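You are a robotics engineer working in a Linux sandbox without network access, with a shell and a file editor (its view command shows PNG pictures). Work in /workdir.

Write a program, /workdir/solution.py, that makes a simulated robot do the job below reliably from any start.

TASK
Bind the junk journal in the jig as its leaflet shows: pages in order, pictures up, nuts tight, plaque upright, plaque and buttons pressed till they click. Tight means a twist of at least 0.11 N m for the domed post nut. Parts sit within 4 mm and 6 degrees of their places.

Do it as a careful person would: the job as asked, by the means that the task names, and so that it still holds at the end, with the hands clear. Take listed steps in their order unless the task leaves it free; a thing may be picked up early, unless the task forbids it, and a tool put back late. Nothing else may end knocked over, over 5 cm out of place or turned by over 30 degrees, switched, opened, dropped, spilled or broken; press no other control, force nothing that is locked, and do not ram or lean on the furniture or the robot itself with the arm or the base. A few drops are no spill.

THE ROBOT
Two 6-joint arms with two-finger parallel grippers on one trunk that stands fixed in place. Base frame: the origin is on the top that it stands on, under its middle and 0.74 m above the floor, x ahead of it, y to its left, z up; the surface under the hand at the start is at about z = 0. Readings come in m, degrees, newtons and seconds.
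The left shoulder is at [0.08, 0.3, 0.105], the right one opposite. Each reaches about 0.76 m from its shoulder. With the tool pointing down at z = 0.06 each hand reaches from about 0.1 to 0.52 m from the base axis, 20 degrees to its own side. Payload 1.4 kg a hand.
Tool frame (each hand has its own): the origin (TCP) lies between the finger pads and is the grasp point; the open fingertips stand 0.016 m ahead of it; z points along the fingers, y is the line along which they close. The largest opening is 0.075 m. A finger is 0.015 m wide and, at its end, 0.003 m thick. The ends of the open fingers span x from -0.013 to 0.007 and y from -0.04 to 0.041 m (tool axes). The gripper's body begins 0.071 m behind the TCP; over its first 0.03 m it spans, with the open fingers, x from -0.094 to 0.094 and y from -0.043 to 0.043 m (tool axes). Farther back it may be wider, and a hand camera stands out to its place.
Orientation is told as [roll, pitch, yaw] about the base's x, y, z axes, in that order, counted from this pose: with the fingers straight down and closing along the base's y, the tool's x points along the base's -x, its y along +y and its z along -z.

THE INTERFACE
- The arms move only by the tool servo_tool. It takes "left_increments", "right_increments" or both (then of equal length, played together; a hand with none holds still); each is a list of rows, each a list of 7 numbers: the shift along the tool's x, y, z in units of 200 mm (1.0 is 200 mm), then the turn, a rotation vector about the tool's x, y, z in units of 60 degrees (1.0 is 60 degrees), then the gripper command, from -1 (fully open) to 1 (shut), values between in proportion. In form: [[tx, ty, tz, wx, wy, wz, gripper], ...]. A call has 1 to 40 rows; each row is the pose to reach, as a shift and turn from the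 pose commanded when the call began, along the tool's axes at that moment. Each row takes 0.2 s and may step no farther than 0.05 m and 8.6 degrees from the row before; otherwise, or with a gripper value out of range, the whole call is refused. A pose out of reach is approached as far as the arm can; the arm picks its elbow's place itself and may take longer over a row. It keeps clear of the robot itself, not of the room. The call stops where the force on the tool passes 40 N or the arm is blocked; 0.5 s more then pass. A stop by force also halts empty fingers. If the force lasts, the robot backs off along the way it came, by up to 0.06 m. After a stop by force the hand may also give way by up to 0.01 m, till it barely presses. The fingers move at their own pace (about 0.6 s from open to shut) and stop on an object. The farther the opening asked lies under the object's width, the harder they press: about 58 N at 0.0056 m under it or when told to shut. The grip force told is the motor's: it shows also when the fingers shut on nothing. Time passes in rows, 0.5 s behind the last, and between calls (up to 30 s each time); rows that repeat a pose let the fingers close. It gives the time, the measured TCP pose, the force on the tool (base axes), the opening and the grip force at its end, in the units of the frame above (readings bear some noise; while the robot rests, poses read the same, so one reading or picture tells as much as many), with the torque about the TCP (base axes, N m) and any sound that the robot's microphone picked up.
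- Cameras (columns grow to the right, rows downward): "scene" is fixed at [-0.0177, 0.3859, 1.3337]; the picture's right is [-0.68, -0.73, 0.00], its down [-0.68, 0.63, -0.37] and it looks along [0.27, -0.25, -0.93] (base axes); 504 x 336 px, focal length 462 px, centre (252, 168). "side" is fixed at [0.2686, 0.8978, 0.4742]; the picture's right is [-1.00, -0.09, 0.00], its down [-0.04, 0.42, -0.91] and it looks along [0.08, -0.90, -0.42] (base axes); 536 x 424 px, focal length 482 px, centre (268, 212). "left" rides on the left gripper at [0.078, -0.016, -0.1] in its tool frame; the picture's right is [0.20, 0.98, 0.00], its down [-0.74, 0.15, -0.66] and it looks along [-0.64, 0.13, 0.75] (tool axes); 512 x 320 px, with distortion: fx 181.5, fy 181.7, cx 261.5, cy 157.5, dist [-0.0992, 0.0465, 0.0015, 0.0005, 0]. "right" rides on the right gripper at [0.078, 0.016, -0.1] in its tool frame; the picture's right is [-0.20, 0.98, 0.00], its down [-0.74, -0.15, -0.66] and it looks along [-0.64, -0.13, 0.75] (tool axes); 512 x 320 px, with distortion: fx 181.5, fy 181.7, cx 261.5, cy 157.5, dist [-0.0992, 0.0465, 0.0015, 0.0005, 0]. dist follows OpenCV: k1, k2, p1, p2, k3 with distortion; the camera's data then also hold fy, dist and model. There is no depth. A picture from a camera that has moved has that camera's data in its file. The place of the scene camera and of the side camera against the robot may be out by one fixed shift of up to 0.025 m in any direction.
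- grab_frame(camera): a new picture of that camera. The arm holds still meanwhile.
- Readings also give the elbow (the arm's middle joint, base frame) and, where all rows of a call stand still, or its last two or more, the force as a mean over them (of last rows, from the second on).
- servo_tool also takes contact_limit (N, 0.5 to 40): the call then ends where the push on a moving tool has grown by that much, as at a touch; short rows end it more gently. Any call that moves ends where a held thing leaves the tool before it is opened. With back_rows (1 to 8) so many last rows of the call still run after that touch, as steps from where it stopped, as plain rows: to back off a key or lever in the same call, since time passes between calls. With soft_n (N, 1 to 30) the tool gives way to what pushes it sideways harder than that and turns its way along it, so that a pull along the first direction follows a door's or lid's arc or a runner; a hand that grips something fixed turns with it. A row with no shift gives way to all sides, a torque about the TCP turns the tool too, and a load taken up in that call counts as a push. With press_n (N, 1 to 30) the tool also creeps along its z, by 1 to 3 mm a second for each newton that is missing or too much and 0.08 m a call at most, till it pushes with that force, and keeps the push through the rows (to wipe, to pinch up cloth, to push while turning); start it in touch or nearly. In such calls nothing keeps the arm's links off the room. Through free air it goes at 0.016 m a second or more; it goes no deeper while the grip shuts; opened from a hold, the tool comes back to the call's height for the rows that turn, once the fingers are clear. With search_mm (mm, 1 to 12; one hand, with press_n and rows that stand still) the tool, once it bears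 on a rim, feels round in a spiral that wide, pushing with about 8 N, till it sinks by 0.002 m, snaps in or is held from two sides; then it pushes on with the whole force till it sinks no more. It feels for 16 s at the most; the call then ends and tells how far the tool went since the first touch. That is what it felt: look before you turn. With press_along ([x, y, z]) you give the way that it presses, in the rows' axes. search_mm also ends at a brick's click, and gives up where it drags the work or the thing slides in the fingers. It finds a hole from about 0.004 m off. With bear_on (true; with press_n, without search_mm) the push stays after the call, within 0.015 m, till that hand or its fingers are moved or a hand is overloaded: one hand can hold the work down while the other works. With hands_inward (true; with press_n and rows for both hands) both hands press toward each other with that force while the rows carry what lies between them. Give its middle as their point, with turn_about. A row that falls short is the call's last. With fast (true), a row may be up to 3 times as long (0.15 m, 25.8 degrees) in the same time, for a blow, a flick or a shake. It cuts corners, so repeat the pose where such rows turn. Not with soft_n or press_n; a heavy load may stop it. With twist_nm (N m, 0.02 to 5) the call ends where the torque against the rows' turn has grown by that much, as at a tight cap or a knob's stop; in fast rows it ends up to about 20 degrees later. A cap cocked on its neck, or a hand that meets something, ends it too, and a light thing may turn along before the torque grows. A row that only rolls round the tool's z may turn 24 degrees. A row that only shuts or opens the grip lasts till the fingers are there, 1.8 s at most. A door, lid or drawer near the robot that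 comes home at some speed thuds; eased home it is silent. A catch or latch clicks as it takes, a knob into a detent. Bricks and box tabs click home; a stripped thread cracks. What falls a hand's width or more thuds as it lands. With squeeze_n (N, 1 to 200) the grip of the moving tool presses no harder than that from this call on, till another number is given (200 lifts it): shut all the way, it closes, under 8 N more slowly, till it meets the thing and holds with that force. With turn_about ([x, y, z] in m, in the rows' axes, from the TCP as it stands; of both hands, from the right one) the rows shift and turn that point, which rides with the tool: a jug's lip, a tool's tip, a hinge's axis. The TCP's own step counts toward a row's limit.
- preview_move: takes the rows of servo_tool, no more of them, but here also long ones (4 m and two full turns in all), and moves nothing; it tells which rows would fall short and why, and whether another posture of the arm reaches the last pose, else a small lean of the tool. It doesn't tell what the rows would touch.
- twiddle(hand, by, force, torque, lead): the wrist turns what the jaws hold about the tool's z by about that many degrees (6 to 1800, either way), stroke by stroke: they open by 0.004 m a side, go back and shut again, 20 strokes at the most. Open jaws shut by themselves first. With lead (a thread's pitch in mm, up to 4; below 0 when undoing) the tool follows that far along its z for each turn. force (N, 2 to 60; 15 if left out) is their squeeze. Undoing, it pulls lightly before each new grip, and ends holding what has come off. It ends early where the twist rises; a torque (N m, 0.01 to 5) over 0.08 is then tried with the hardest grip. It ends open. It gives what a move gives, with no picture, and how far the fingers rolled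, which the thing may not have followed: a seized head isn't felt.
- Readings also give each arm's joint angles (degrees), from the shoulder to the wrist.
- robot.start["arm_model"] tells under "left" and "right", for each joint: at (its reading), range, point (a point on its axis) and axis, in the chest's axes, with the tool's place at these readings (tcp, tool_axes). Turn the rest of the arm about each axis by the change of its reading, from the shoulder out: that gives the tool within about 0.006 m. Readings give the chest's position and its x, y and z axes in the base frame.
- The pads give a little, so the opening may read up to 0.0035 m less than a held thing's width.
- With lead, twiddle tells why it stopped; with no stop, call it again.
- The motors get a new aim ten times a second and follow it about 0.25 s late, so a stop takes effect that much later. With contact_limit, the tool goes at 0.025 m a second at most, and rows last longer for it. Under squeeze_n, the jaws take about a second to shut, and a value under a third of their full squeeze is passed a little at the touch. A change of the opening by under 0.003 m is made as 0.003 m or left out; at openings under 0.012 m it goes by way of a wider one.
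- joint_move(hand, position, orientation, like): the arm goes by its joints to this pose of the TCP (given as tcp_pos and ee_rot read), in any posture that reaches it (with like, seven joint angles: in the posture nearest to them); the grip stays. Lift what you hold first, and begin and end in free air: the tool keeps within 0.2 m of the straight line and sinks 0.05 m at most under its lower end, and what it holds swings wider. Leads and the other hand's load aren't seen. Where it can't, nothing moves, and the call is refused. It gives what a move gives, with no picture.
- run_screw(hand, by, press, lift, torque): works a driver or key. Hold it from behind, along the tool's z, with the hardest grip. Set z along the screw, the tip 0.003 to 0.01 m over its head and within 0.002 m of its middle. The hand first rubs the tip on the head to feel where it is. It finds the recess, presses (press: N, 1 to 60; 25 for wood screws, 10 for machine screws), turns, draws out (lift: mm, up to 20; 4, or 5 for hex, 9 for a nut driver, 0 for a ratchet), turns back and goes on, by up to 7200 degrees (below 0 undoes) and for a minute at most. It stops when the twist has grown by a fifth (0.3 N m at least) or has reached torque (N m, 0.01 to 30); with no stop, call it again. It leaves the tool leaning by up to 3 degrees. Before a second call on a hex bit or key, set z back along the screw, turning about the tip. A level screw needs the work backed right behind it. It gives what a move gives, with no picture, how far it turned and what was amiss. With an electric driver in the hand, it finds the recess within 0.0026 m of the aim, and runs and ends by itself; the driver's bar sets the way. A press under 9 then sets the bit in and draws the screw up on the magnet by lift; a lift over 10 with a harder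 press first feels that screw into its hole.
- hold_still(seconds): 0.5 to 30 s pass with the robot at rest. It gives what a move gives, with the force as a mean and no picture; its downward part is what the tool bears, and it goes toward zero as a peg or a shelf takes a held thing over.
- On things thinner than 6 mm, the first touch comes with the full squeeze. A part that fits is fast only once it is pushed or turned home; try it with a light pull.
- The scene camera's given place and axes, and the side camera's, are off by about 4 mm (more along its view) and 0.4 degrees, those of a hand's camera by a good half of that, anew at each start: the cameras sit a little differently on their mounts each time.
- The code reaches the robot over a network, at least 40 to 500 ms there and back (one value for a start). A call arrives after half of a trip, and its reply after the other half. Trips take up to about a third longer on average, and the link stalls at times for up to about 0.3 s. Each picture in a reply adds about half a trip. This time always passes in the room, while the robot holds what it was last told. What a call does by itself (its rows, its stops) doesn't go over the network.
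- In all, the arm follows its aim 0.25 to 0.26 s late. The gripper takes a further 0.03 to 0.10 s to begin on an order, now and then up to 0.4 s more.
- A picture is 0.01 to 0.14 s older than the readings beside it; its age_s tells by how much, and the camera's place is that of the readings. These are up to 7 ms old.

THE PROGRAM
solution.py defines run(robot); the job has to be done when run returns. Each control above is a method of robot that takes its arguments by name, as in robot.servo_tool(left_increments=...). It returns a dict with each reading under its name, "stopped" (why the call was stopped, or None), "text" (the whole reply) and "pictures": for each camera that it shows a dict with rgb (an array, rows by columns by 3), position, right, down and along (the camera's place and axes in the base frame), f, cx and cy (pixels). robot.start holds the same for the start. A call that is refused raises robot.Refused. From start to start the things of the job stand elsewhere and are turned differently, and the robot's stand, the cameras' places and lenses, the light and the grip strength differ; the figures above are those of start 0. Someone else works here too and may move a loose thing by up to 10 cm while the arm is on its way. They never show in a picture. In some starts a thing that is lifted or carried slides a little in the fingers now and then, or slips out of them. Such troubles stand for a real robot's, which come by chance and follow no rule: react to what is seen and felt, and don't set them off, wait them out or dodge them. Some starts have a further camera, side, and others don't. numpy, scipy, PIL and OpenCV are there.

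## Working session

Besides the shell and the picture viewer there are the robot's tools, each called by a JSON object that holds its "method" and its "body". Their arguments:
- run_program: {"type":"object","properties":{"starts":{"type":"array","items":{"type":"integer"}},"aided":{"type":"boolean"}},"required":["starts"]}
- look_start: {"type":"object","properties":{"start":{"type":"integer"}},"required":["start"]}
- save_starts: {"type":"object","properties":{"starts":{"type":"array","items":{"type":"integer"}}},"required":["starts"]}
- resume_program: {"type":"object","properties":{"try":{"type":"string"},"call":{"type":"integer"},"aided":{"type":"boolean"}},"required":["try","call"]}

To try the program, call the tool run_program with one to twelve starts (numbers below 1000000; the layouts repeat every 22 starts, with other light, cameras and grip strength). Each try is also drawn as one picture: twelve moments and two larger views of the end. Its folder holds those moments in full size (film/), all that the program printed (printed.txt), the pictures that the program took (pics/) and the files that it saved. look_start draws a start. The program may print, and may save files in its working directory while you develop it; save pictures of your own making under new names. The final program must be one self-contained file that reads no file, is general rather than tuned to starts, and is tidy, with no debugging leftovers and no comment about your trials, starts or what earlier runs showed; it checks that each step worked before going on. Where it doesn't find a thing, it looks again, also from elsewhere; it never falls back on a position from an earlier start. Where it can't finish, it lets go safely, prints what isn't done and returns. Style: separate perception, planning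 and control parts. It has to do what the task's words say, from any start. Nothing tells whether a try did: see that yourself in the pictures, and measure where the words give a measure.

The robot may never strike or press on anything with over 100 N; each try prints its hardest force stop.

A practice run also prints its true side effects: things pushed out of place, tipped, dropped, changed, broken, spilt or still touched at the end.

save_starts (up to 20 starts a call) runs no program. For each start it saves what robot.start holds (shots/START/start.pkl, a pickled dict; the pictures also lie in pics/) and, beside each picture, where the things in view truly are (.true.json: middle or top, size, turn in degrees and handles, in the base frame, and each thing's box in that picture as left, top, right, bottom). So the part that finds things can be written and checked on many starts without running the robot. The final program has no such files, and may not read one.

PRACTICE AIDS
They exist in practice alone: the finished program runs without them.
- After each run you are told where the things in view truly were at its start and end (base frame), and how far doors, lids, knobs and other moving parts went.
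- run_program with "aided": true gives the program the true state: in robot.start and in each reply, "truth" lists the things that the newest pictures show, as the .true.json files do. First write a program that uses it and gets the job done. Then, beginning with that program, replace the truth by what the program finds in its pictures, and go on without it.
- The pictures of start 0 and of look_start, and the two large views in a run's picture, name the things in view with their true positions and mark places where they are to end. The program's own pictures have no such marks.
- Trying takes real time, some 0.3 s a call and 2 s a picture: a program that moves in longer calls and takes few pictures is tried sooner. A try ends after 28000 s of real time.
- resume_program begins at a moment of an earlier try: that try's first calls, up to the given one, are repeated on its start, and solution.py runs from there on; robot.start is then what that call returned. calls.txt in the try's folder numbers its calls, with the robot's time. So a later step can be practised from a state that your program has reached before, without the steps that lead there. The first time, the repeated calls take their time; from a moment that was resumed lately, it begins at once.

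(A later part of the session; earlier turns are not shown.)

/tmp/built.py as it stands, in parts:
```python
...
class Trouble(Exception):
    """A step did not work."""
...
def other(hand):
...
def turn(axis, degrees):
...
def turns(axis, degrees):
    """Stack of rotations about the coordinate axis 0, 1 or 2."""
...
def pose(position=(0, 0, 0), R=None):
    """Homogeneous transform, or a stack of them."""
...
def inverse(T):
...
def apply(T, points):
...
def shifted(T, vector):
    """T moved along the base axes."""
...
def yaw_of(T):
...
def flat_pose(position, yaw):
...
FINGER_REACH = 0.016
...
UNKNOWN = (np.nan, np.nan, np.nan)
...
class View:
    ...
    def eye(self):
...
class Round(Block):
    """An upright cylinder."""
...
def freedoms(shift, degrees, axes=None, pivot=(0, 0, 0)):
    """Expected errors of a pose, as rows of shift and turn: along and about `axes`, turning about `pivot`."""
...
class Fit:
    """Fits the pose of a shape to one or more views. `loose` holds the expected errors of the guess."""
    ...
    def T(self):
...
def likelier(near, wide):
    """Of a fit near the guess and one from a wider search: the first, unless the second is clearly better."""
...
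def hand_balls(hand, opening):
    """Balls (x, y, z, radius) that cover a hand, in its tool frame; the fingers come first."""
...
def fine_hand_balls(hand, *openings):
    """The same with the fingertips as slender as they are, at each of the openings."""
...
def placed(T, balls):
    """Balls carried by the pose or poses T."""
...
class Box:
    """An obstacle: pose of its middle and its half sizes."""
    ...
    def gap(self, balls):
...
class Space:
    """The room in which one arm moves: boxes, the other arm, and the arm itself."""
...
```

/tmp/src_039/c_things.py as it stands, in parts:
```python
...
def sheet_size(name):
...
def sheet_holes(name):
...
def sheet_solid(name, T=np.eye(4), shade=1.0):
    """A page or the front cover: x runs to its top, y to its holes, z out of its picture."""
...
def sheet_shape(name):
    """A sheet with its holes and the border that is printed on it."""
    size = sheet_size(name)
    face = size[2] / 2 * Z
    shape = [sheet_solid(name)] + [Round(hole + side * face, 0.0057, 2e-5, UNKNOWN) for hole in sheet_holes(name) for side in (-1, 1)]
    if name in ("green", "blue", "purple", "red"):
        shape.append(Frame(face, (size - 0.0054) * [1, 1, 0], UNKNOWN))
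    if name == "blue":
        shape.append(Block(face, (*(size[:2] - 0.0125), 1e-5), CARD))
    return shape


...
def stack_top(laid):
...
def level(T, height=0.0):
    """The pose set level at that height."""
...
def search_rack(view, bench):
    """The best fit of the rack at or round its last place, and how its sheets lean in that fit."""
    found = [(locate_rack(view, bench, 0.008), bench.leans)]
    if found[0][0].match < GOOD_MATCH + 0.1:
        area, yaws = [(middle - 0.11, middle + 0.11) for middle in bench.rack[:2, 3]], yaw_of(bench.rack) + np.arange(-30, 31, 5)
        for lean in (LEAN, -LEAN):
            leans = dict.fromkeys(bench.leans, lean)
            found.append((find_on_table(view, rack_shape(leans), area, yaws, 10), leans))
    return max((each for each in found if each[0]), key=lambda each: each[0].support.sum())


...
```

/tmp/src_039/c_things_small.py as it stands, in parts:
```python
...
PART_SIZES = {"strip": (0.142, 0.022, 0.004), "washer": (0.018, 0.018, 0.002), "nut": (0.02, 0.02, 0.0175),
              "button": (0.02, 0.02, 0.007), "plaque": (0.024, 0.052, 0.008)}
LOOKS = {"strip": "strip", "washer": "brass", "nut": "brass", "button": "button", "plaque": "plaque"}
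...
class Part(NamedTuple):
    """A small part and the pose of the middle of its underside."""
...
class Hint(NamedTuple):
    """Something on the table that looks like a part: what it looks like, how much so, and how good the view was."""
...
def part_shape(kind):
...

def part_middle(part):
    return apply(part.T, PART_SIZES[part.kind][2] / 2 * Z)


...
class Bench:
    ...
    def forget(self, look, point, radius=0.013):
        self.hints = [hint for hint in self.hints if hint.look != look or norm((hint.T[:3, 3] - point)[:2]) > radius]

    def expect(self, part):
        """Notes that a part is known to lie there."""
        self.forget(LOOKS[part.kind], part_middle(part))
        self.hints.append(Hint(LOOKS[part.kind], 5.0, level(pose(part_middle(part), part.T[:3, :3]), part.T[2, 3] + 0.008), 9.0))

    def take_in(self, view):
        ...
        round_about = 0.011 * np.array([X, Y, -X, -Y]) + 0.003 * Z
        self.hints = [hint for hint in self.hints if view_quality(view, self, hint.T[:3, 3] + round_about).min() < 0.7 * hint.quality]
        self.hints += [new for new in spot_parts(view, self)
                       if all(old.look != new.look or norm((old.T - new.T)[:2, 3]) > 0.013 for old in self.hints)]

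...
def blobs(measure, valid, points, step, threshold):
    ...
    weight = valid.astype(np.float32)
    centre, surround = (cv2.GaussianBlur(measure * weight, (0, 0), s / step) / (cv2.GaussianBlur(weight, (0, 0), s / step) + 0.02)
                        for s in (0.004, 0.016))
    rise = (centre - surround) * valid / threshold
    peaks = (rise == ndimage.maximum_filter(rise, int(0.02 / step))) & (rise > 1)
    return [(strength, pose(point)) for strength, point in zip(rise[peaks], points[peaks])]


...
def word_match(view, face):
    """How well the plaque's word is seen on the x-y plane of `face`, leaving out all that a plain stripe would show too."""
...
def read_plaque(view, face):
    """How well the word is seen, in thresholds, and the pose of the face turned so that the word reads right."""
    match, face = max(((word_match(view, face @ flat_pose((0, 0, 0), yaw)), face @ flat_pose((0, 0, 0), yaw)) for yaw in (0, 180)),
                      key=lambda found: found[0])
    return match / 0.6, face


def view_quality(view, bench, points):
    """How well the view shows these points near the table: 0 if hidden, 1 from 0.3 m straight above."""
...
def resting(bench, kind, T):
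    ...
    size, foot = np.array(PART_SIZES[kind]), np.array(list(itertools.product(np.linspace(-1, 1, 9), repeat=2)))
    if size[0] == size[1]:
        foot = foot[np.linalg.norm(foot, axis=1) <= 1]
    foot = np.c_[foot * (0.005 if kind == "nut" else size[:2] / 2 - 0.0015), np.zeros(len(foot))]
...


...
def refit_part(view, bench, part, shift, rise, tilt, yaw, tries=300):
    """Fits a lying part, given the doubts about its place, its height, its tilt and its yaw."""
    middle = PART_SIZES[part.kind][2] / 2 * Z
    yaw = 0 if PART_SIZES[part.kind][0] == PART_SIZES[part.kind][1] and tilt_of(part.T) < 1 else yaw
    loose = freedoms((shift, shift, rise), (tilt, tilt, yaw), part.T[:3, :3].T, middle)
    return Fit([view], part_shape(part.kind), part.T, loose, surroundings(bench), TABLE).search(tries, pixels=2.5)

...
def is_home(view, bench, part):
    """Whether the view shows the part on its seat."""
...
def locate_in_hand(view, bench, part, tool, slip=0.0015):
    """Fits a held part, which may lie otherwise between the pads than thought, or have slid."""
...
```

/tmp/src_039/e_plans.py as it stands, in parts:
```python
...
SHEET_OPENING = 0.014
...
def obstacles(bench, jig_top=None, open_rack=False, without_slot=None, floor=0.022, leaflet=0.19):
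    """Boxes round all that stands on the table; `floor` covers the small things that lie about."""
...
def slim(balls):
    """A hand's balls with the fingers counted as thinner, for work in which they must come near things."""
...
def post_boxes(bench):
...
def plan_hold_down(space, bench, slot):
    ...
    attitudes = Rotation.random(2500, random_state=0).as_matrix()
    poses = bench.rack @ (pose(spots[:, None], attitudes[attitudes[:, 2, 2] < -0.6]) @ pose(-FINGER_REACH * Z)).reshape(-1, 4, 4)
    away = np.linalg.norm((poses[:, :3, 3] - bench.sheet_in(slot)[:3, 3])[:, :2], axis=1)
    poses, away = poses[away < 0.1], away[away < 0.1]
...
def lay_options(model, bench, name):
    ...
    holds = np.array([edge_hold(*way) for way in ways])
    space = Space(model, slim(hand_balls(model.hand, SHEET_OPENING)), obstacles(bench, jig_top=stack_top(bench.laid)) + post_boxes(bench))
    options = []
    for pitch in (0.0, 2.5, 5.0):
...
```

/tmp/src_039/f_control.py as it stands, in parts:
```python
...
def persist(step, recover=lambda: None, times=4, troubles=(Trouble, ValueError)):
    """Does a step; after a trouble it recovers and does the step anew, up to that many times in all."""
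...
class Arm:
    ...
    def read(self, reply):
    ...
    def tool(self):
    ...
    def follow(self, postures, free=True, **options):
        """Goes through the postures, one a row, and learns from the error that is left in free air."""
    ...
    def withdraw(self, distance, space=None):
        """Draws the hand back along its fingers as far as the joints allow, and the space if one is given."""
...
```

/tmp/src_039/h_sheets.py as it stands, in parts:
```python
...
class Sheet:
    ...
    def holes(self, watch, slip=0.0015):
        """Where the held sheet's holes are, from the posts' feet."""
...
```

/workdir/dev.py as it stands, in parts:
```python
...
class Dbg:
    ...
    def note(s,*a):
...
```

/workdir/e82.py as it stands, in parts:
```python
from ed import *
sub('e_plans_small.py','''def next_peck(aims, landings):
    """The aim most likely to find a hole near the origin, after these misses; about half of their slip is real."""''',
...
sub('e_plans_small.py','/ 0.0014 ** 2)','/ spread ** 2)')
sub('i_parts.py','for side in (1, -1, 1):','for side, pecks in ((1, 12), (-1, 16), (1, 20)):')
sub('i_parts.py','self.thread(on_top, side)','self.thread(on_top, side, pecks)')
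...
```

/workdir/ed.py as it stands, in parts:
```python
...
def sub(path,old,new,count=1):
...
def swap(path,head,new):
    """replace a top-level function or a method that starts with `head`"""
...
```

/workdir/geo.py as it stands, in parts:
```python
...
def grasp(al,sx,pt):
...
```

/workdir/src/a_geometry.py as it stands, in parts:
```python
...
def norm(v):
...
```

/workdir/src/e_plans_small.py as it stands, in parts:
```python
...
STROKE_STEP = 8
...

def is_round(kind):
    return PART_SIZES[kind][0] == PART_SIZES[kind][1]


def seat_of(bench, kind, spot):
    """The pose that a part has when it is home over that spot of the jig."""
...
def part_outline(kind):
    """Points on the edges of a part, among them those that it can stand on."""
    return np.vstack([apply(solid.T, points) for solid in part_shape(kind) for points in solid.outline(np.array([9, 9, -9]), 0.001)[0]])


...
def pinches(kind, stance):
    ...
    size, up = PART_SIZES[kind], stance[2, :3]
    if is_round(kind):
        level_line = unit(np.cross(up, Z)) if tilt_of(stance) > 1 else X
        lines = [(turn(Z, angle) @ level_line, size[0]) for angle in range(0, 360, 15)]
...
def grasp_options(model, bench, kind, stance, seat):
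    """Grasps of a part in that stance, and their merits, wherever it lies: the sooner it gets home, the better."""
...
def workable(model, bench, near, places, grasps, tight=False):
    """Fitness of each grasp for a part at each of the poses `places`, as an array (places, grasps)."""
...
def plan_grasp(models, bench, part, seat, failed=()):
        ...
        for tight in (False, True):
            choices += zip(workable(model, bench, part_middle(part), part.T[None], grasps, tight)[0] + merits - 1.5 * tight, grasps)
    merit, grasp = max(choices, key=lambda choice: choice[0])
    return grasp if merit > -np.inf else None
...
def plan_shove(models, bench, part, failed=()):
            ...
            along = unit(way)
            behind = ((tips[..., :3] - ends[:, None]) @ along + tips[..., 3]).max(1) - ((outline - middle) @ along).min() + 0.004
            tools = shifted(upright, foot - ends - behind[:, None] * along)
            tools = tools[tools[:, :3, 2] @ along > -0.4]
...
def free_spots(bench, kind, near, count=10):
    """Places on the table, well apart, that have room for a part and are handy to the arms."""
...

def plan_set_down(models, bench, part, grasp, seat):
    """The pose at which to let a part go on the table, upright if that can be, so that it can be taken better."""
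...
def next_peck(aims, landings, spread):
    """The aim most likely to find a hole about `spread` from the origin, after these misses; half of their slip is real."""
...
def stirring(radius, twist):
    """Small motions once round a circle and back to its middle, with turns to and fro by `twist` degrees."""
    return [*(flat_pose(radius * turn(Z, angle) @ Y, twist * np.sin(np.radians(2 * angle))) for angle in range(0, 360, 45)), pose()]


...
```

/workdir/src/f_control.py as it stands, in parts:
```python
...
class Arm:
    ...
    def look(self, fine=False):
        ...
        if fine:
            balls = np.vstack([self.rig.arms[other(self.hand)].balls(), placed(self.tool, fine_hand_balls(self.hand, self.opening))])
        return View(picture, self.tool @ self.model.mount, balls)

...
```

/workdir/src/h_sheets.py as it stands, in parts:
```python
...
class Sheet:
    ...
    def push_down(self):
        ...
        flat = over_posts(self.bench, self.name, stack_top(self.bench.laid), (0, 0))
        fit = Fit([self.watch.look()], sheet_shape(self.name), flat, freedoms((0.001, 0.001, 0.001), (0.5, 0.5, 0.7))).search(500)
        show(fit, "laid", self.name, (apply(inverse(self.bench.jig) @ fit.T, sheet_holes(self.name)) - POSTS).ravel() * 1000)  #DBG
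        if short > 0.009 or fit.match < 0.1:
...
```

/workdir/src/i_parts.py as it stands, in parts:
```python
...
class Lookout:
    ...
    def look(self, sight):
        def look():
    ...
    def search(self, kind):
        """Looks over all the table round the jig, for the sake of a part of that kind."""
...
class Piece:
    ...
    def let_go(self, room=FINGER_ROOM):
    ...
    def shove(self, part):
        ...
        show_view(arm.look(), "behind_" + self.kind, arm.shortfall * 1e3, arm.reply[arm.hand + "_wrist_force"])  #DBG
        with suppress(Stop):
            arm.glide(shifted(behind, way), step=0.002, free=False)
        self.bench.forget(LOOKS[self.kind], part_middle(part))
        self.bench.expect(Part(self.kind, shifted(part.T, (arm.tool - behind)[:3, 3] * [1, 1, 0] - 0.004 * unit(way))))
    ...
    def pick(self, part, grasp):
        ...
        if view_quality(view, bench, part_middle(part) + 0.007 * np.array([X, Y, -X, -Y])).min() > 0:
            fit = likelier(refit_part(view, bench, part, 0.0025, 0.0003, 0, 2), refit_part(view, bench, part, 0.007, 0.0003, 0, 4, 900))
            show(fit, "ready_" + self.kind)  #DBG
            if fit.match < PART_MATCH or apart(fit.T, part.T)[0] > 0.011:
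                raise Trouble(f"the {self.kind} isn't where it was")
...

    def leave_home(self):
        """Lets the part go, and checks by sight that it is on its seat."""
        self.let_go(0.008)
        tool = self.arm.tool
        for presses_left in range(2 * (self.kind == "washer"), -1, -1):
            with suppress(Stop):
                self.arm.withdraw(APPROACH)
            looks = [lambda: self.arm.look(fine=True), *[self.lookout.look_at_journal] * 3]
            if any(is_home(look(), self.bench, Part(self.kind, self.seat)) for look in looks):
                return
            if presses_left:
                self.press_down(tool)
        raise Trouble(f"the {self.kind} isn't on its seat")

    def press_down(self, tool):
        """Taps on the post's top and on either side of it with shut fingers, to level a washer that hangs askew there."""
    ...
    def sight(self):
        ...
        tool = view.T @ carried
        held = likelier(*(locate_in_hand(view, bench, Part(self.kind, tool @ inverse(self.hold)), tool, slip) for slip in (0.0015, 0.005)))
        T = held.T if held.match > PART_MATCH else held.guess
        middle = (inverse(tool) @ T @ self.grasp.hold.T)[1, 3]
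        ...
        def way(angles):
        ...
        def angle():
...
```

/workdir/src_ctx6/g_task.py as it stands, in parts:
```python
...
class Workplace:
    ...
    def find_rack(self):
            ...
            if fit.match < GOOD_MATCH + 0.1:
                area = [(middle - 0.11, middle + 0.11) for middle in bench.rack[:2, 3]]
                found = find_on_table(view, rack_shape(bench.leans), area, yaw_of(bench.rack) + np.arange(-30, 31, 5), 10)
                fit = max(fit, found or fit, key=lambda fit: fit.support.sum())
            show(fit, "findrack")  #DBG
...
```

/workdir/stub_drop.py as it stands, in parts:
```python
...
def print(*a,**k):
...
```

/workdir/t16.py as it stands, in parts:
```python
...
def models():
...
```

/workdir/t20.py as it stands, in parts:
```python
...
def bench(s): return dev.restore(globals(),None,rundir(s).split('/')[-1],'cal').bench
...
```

```bash
cd /workdir && cat > e83.py <<'E'
from ed import *
sub('c_things.py','''    shape = [sheet_solid(name)] + [Round(hole + side * face, 0.0057, 2e-5, UNKNOWN) for hole in sheet_holes(name) for side in (-1, 1)]
''','''    shape = [sheet_solid(name)]
    shape += [Round(hole + side * face, 0.0057, 2e-5, UNKNOWN) for hole in sheet_holes(name) for side in (-1, 1)]
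''')
sub('c_things.py','''        area, yaws = [(middle - 0.11, middle + 0.11) for middle in bench.rack[:2, 3]], yaw_of(bench.rack) + np.arange(-30, 31, 5)
''','''        area = [(middle - 0.11, middle + 0.11) for middle in bench.rack[:2, 3]]
        yaws = yaw_of(bench.rack) + np.arange(-30, 31, 5)
''')
sub('c_things_small.py','''        self.hints.append(Hint(LOOKS[part.kind], 5.0, level(pose(part_middle(part), part.T[:3, :3]), part.T[2, 3] + 0.008), 9.0))
''','''        place = level(pose(part_middle(part), part.T[:3, :3]), part.T[2, 3] + 0.008)
        self.hints.append(Hint(LOOKS[part.kind], 5.0, place, 9.0))
''')
sub('c_things_small.py','''        self.hints = [hint for hint in self.hints if view_quality(view, self, hint.T[:3, 3] + round_about).min() < 0.7 * hint.quality]
''','''        self.hints = [hint for hint in self.hints
                      if view_quality(view, self, hint.T[:3, 3] + round_about).min() < 0.7 * hint.quality]
''')
sub('c_things_small.py','''    centre, surround = (cv2.GaussianBlur(measure * weight, (0, 0), s / step) / (cv2.GaussianBlur(weight, (0, 0), s / step) + 0.02)
                        for s in (0.004, 0.016))
''','''    centre, surround = (cv2.GaussianBlur(measure * weight, (0, 0), blur) / (cv2.GaussianBlur(weight, (0, 0), blur) + 0.02)
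                        for blur in (0.004 / step, 0.016 / step))
''')
sub('c_things_small.py','''    match, face = max(((word_match(view, face @ flat_pose((0, 0, 0), yaw)), face @ flat_pose((0, 0, 0), yaw)) for yaw in (0, 180)),
                      key=lambda found: found[0])
    return match / 0.6, face
''','''    faces = [face @ flat_pose((0, 0, 0), yaw) for yaw in (0, 180)]
    return max(((word_match(view, each) / 0.6, each) for each in faces), key=lambda found: found[0])
''')
sub('c_things_small.py','''    middle = PART_SIZES[part.kind][2] / 2 * Z
    loose = freedoms((slip + 0.0005, 0.0015, slip / 2), (0.5, 1200 * slip, 0 if part.kind in ("nut", "washer", "button") else 0.7),
                     part.T[:3, :3].T @ tool[:3, :3], middle)
''','''    middle, yaw = PART_SIZES[part.kind][2] / 2 * Z, 0 if is_round(part.kind) else 0.7
    loose = freedoms((slip + 0.0005, 0.0015, slip / 2), (0.5, 1200 * slip, yaw), part.T[:3, :3].T @ tool[:3, :3], middle)
''')
sub('c_things_small.py','yaw = 0 if PART_SIZES[part.kind][0] == PART_SIZES[part.kind][1] and tilt_of','yaw = 0 if is_round(part.kind) and tilt_of')
sub('c_things_small.py','    if size[0] == size[1]:\n','    if is_round(kind):\n')
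sub('e_plans_small.py','''def is_round(kind):
    return PART_SIZES[kind][0] == PART_SIZES[kind][1]


''','')
sub('c_things_small.py','''def part_middle(part):''','''def is_round(kind):
    return PART_SIZES[kind][0] == PART_SIZES[kind][1]


def part_middle(part):''')
sub('e_plans.py','''    poses = bench.rack @ (pose(spots[:, None], attitudes[attitudes[:, 2, 2] < -0.6]) @ pose(-FINGER_REACH * Z)).reshape(-1, 4, 4)
''','''    tips = pose(spots[:, None], attitudes[attitudes[:, 2, 2] < -0.6])
    poses = bench.rack @ (tips @ pose(-FINGER_REACH * Z)).reshape(-1, 4, 4)
''')
sub('e_plans.py','''    space = Space(model, slim(hand_balls(model.hand, SHEET_OPENING)), obstacles(bench, jig_top=stack_top(bench.laid)) + post_boxes(bench))
''','''    boxes = obstacles(bench, jig_top=stack_top(bench.laid)) + post_boxes(bench)
    space = Space(model, slim(hand_balls(model.hand, SHEET_OPENING)), boxes)
''')
sub('e_plans_small.py','''    return np.vstack([apply(solid.T, points) for solid in part_shape(kind) for points in solid.outline(np.array([9, 9, -9]), 0.001)[0]])
''','''    eye = np.array([9, 9, -9])
    return np.vstack([apply(solid.T, points) for solid in part_shape(kind) for points in solid.outline(eye, 0.001)[0]])
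''')
sub('e_plans_small.py','''            choices += zip(workable(model, bench, part_middle(part), part.T[None], grasps, tight)[0] + merits - 1.5 * tight, grasps)
''','''            room = workable(model, bench, part_middle(part), part.T[None], grasps, tight)[0]
            choices += zip(room + merits - 1.5 * tight, grasps)
''')
sub('e_plans_small.py','''            behind = ((tips[..., :3] - ends[:, None]) @ along + tips[..., 3]).max(1) - ((outline - middle) @ along).min() + 0.004
''','''            front = ((tips[..., :3] - ends[:, None]) @ along + tips[..., 3]).max(1)
            behind = front - ((outline - middle) @ along).min() + 0.004
''')
swap('e_plans_small.py','def plan_set_down(','''
def best_grasps(model, bench, kind, stance, seat, count=24):
    """The merits and the grasps that are best for a part in that stance, one for each attitude of the hand."""
    options = sorted(grasp_options(model, bench, kind, stance, seat), key=lambda option: option[0])
    merits, grasps = zip(*{grasp.hold.T[:3, :3].round(2).tobytes(): (merit, grasp) for merit, grasp in options}.values())
    best = np.argsort(merits)[::-1][:count]
    return np.array(merits)[best], [grasps[k] for k in best]


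def plan_set_down(models, bench, part, grasp, seat):
    """The pose at which to let a part go on the table, upright if that can be, so that it can be taken better."""
    (hand, hold), kind, yaws = grasp.hold, part.kind, turns(2, np.arange(0, 360, 15))
    middle, outline = PART_SIZES[kind][2] / 2 * Z, part_outline(kind)
    table, fingers = Box(pose(-Z), (9, 9, 1)), fine_hand_balls(hand, grasp.width)

    def standing(spot, attitudes):
        return pose(spot - (attitudes @ (outline - middle).T)[:, 2].min(1)[:, None] * Z, attitudes) @ pose(-middle)

    for stance, tips in ((np.eye(3), np.arange(-20, 21, 5)), (part.T[:3, :3], np.zeros(1))):
        later = [(model, *best_grasps(model, bench, kind, pose(R=stance), seat)) for model in models.values()]
        best, most = None, -np.inf
        for worth, spot in free_spots(bench, kind, part.T[:3, 3]):
            rests = shifted(standing(spot, yaws @ stance), 0.004 * Z)
            outlook = worth + np.max([(workable(model, bench, spot, rests, grasps) + merits).max(1)
                                      for model, merits, grasps in later], 0)
            for tip in tips:
                places = standing(spot, yaws @ stance @ turn(hold[:3, 1], tip))
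                drop = max(0.001 - table.gap(placed(places[0] @ hold, fingers)), 0)
                if drop < 0.005:
                    places = shifted(places, drop * Z)
                    merits = workable(models[hand], bench, spot, places, [grasp])[:, 0] + outlook - 100 * drop - abs(tip) / 30
                    if merits.max() > most:
                        best, most = places[np.argmax(merits)], merits.max()
        if best is not None:
            return best
    raise Trouble(f"there is no place to set the {kind} down")
''')
sub('e_plans_small.py','''    return [*(flat_pose(radius * turn(Z, angle) @ Y, twist * np.sin(np.radians(2 * angle))) for angle in range(0, 360, 45)), pose()]
''','''    circle = [flat_pose(radius * turn(Z, angle) @ Y, twist * np.sin(np.radians(2 * angle))) for angle in range(0, 360, 45)]
    return [*circle, pose()]
''')
sub('f_control.py','''            balls = np.vstack([self.rig.arms[other(self.hand)].balls(), placed(self.tool, fine_hand_balls(self.hand, self.opening))])
''','''            fingers = placed(self.tool, fine_hand_balls(self.hand, self.opening))
            balls = np.vstack([self.rig.arms[other(self.hand)].balls(), fingers])
''')
sub('h_sheets.py','''        fit = Fit([self.watch.look()], sheet_shape(self.name), flat, freedoms((0.001, 0.001, 0.001), (0.5, 0.5, 0.7))).search(500)
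''','''        fit = Fit([self.watch.look()], sheet_shape(self.name), flat, freedoms(0.001, (0.5, 0.5, 0.7))).search(500)
''')
sub('i_parts.py','''            fit = likelier(refit_part(view, bench, part, 0.0025, 0.0003, 0, 2), refit_part(view, bench, part, 0.007, 0.0003, 0, 4, 900))
''','''            fit = likelier(refit_part(view, bench, part, 0.0025, 0.0003, 0, 2),
                           refit_part(view, bench, part, 0.007, 0.0003, 0, 4, 900))
''')
sub('i_parts.py','''        held = likelier(*(locate_in_hand(view, bench, Part(self.kind, tool @ inverse(self.hold)), tool, slip) for slip in (0.0015, 0.005)))
''','''        part = Part(self.kind, tool @ inverse(self.hold))
        held = likelier(*(locate_in_hand(view, bench, part, tool, slip) for slip in (0.0015, 0.005)))
''')
sub('i_parts.py','''                with suppress(Stop):
                    arm.follow(way(np.arange(angle(), min(angle() + 48 if tight else 360, angles[0]) + 1, STROKE_STEP)), free=False)
''','''                back = min(angle() + 48 if tight else 360, angles[0])
                with suppress(Stop):
                    arm.follow(way(np.arange(angle(), back + 1, STROKE_STEP)), free=False)
''')
E
python e83.py; for f in src/*.py; do awk -v f=$f 'length>128 && !/#DBG/ {print f":"NR": "$0}' $f; done; grep -n "holes = apply(inverse(self.bench.jig)" -A3 src/h_sheets.py; python build.py /tmp/built.py; python unused.py; cat dry.py | head -20; head -30 t32.py
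```

```text
235:        holes = apply(inverse(self.bench.jig) @ sheet, sheet_holes(self.name) - sheet_size(self.name)[2] / 2 * Z) - POSTS
236-        note("holes", (holes.ravel() * 1e3).round(1))  #DBG
237-        return holes
238-
3084 lines
def run 3066
arg hit eye
lines 3084 >120: 49 >132: 0 128
"""fake robot: ideal arms, blank pictures, every fit returns its guess. usage: dry.py START"""
import sys,os,pickle,numpy as np
n=int(sys.argv[1]);d=f'/tmp/dry_start{n}';os.system(f'rm -rf {d}');os.makedirs(d);os.chdir(d)
ns={};exec(open('/workdir/solution.py').read(),ns);globals().update({k:v for k,v in ns.items() if k[0]!='_'})
FLAKY=float(sys.argv[2]) if len(sys.argv)>2 else 0;np.random.seed(int(sys.argv[3]) if len(sys.argv)>3 else 0)
class Fake:
    class Refused(Exception):pass
    def __init__(s):
        s.start=pickle.load(open(f'/workdir/shots/{n}/start.pkl','rb'));s.T={h:forward(h,joints_read(h,s.start)) for h in HANDS};s.o={h:.075 for h in HANDS};s.t=0
        s.M={h:inverse(s.T[h])@told_pose(s.start['pictures'][h]) for h in HANDS}
    def reply(s):
        r={'stopped':None,'text':'','time_s':round(s.t,1)}
        for h in HANDS:
            T=s.T[h];q=joints_for(h,T)
            r.update({h+'_tcp_pos':T[:3,3].round(4),h+'_ee_rot':Rotation.from_matrix(T[:3,:3]@TOOL_DOWN).as_euler('xyz',degrees=True),h+'_joint angles':np.insert(q,2,0),h+'_opening':s.o[h],h+'_wrist_force':[0,0,0],h+'_mean force':[0,0,0],h+'_wrist_torque':[0,0,0],h+'_gripper_force':(0 if s.o[h]>1e-6 else 58 if s.t>40 else 40)})
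        return r
    def servo_tool(s,**k):
        for h in HANDS:
            R=k.get(h+'_increments')
            if R:
from t24 import *
from t28 import mkbench
import time
O=pickle.load(open('hints_all.pkl','rb'))
def setup(s):
    pl=dev.restore(globals(),None,rundir(s).split('/')[-1],'cal');b=pl.bench;b.mounted=[];b.tray=O[s][0];b.laid=list(LEAFLET_ORDER);b.leans={};b.hints=[]
    for h in sorted((Hint(*h) for h in O[s][1]),key=lambda h:-h.strength):
        if all(apart(h.T,k.T)[0]>.015 for k in b.hints if k.look==h.look): b.hints.append(h)
    return pl,b
def parts_of(s,b):
    P=list(b.tray_parts())
    for look,kind,n in(('brass','nut',2),('plaque','plaque',1),('button','button',2)):
        H=[h for h in b.hints if h.look==look and all(norm((h.T-p.T)[:2,3])>.01 for p in b.tray_parts())][:n]
        for h in H:
            T=resting(b,kind,h.T)
            for d in data:
                if d[0]==s and d[2]=='s' and norm((d[4]-h.T)[:2,3])<.015: T=locate_lying(d[3],b,'nut',h.T).T;break
            P.append(Part(kind,T))
    return P
if __name__=='__main__':
  for s in ([int(a) for a in sys.argv[1:]] or STARTS):
    pl,b=setup(s);M=pl.rig.models;txt=[];t0=time.time()
    for part,(kind,spot) in zip(parts_of(s,b),PART_ORDER):
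        assert kind==part.kind
        seat=seat_of(b,kind,spot);t=f'{kind[0]}:'
        for it in range(6):
            g=plan_grasp(M,b,part,seat)
            if g is None:
                h,on,way=plan_shove(M,b,part);t+=f'SHOVE{way[:2].round(2)}';b.forget(LOOKS[kind],part_middle(part));part=Part(kind,shifted(part.T,way));continue
            tool=part.T@g.hold.T;tip=apply(g.hold.T,.016*Z)
```

```bash
cd /workdir && cat > e84.py <<'E'
from ed import *
swap('i_parts.py','    def leave_home(self):','''
    def leave_home(self):
        """Lets the part go and makes sure that it is on its seat."""
        self.let_go(0.008)
        tool = self.arm.tool
        persist(self.check_seat, lambda: self.press_down(tool), 3 if self.kind == "washer" else 1)

    def check_seat(self):
        """Draws the hand back and looks at the part's seat, from up to four places."""
        with suppress(Stop):
            self.arm.withdraw(APPROACH)
        looks = [lambda: self.arm.look(fine=True), *[self.lookout.look_at_journal] * 3]
        if not any(is_home(look(), self.bench, Part(self.kind, self.seat)) for look in looks):
            raise Trouble(f"the {self.kind} isn't on its seat")
''')
sub('h_sheets.py','''        holes = apply(inverse(self.bench.jig) @ sheet, sheet_holes(self.name) - sheet_size(self.name)[2] / 2 * Z) - POSTS
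        note("holes", (holes.ravel() * 1e3).round(1))  #DBG
        return holes
''','''        holes = sheet_holes(self.name) - sheet_size(self.name)[2] / 2 * Z
        note("holes", ((apply(inverse(self.bench.jig) @ sheet, holes) - POSTS).ravel() * 1e3).round(1))  #DBG
        return apply(inverse(self.bench.jig) @ sheet, holes) - POSTS
''')
E
python e84.py; python build.py; (timeout 500 python t32.py 3 7 14 17 > /tmp/t32.txt 2>&1 &) ; timeout 550 python dry.py 3 2>&1 | tail -4; cat /tmp/t32.txt | cut -c1-400; cat > t82.py <<'E'
ns={};exec(open('solution.py').read(),ns);globals().update(ns)
for n in (12,16,20):
    a=[]
    while len(a)<n: a.append(next_peck(a,[x for x in a],0.0014*n/12))
    print(n,(np.linalg.norm(a,axis=1)*1e3).round(1))
E
python t82.py
```

```text
3084 lines
The journal is bound.
12 [0.  1.3 1.3 1.3 1.3 2.1 2.1 2.1 2.1 2.6 2.6 2.6]
16 [0.  1.6 1.6 1.6 1.6 2.2 2.2 2.2 2.2 2.9 2.9 2.9 2.9 3.3 3.3 3.3]
20 [0.  1.7 1.7 1.7 1.7 2.4 2.4 2.4 2.4 3.1 3.1 3.1 3.1 3.5 3.5 3.5 3.5 3.6
 3.6 3.6]
```

```bash
cd /workdir && sleep 60; cat /tmp/t32.txt | cut -c1-400; pgrep -f t32.py
```

```text
3 s:l-3(0.9) w:l-3(0.7) w:l-3(0.7) n:l3(0.9) n:l3(0.9) p:l2(0.8) b:l2a0L-7(0.8) b:l2(1.0) 17s
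7 s:r-3(0.9) w:r-3(0.7) w:r-3(0.7) n:r3(0.9) n:r3(0.9) p:r2(0.9) b:r2(1.0) b:r2(1.0) 16s
14 s:r-3a1L8(0.9) w:r-2a0L8(0.7) w:r-2a0L8(0.7) n:r3(0.6) n:r3(0.3) p:r2a0L8(0.7) b:r2a0L-7(0.7) b:r2(0.7) 16s
17 s:l-3(0.9) w:l-3(0.7) w:l-3(0.7) n:[t90 l lean-28 z14>t90 z10 [-0.06  0.28]][t90 l lean45 z5>t15 z2 [-0.07  0.29]]l3(0.9) n:l3(0.7) p:l3a15L8(0.9) b:l2(0.8) b:l2(0.9) 23s
```

```bash
cd /workdir && cp -r src /tmp/src_042 && cp solution.py /tmp/solution_042.py && grep -c "dev\b\|DBG" solution.py; cmp solution.py /tmp/solution_042.py; head -3 solution.py
```

```text
0
"""Binds the junk journal in its jig.

The pages and the cover go from the rack onto the two posts in the leaflet's order, pictures up. Then come the
```

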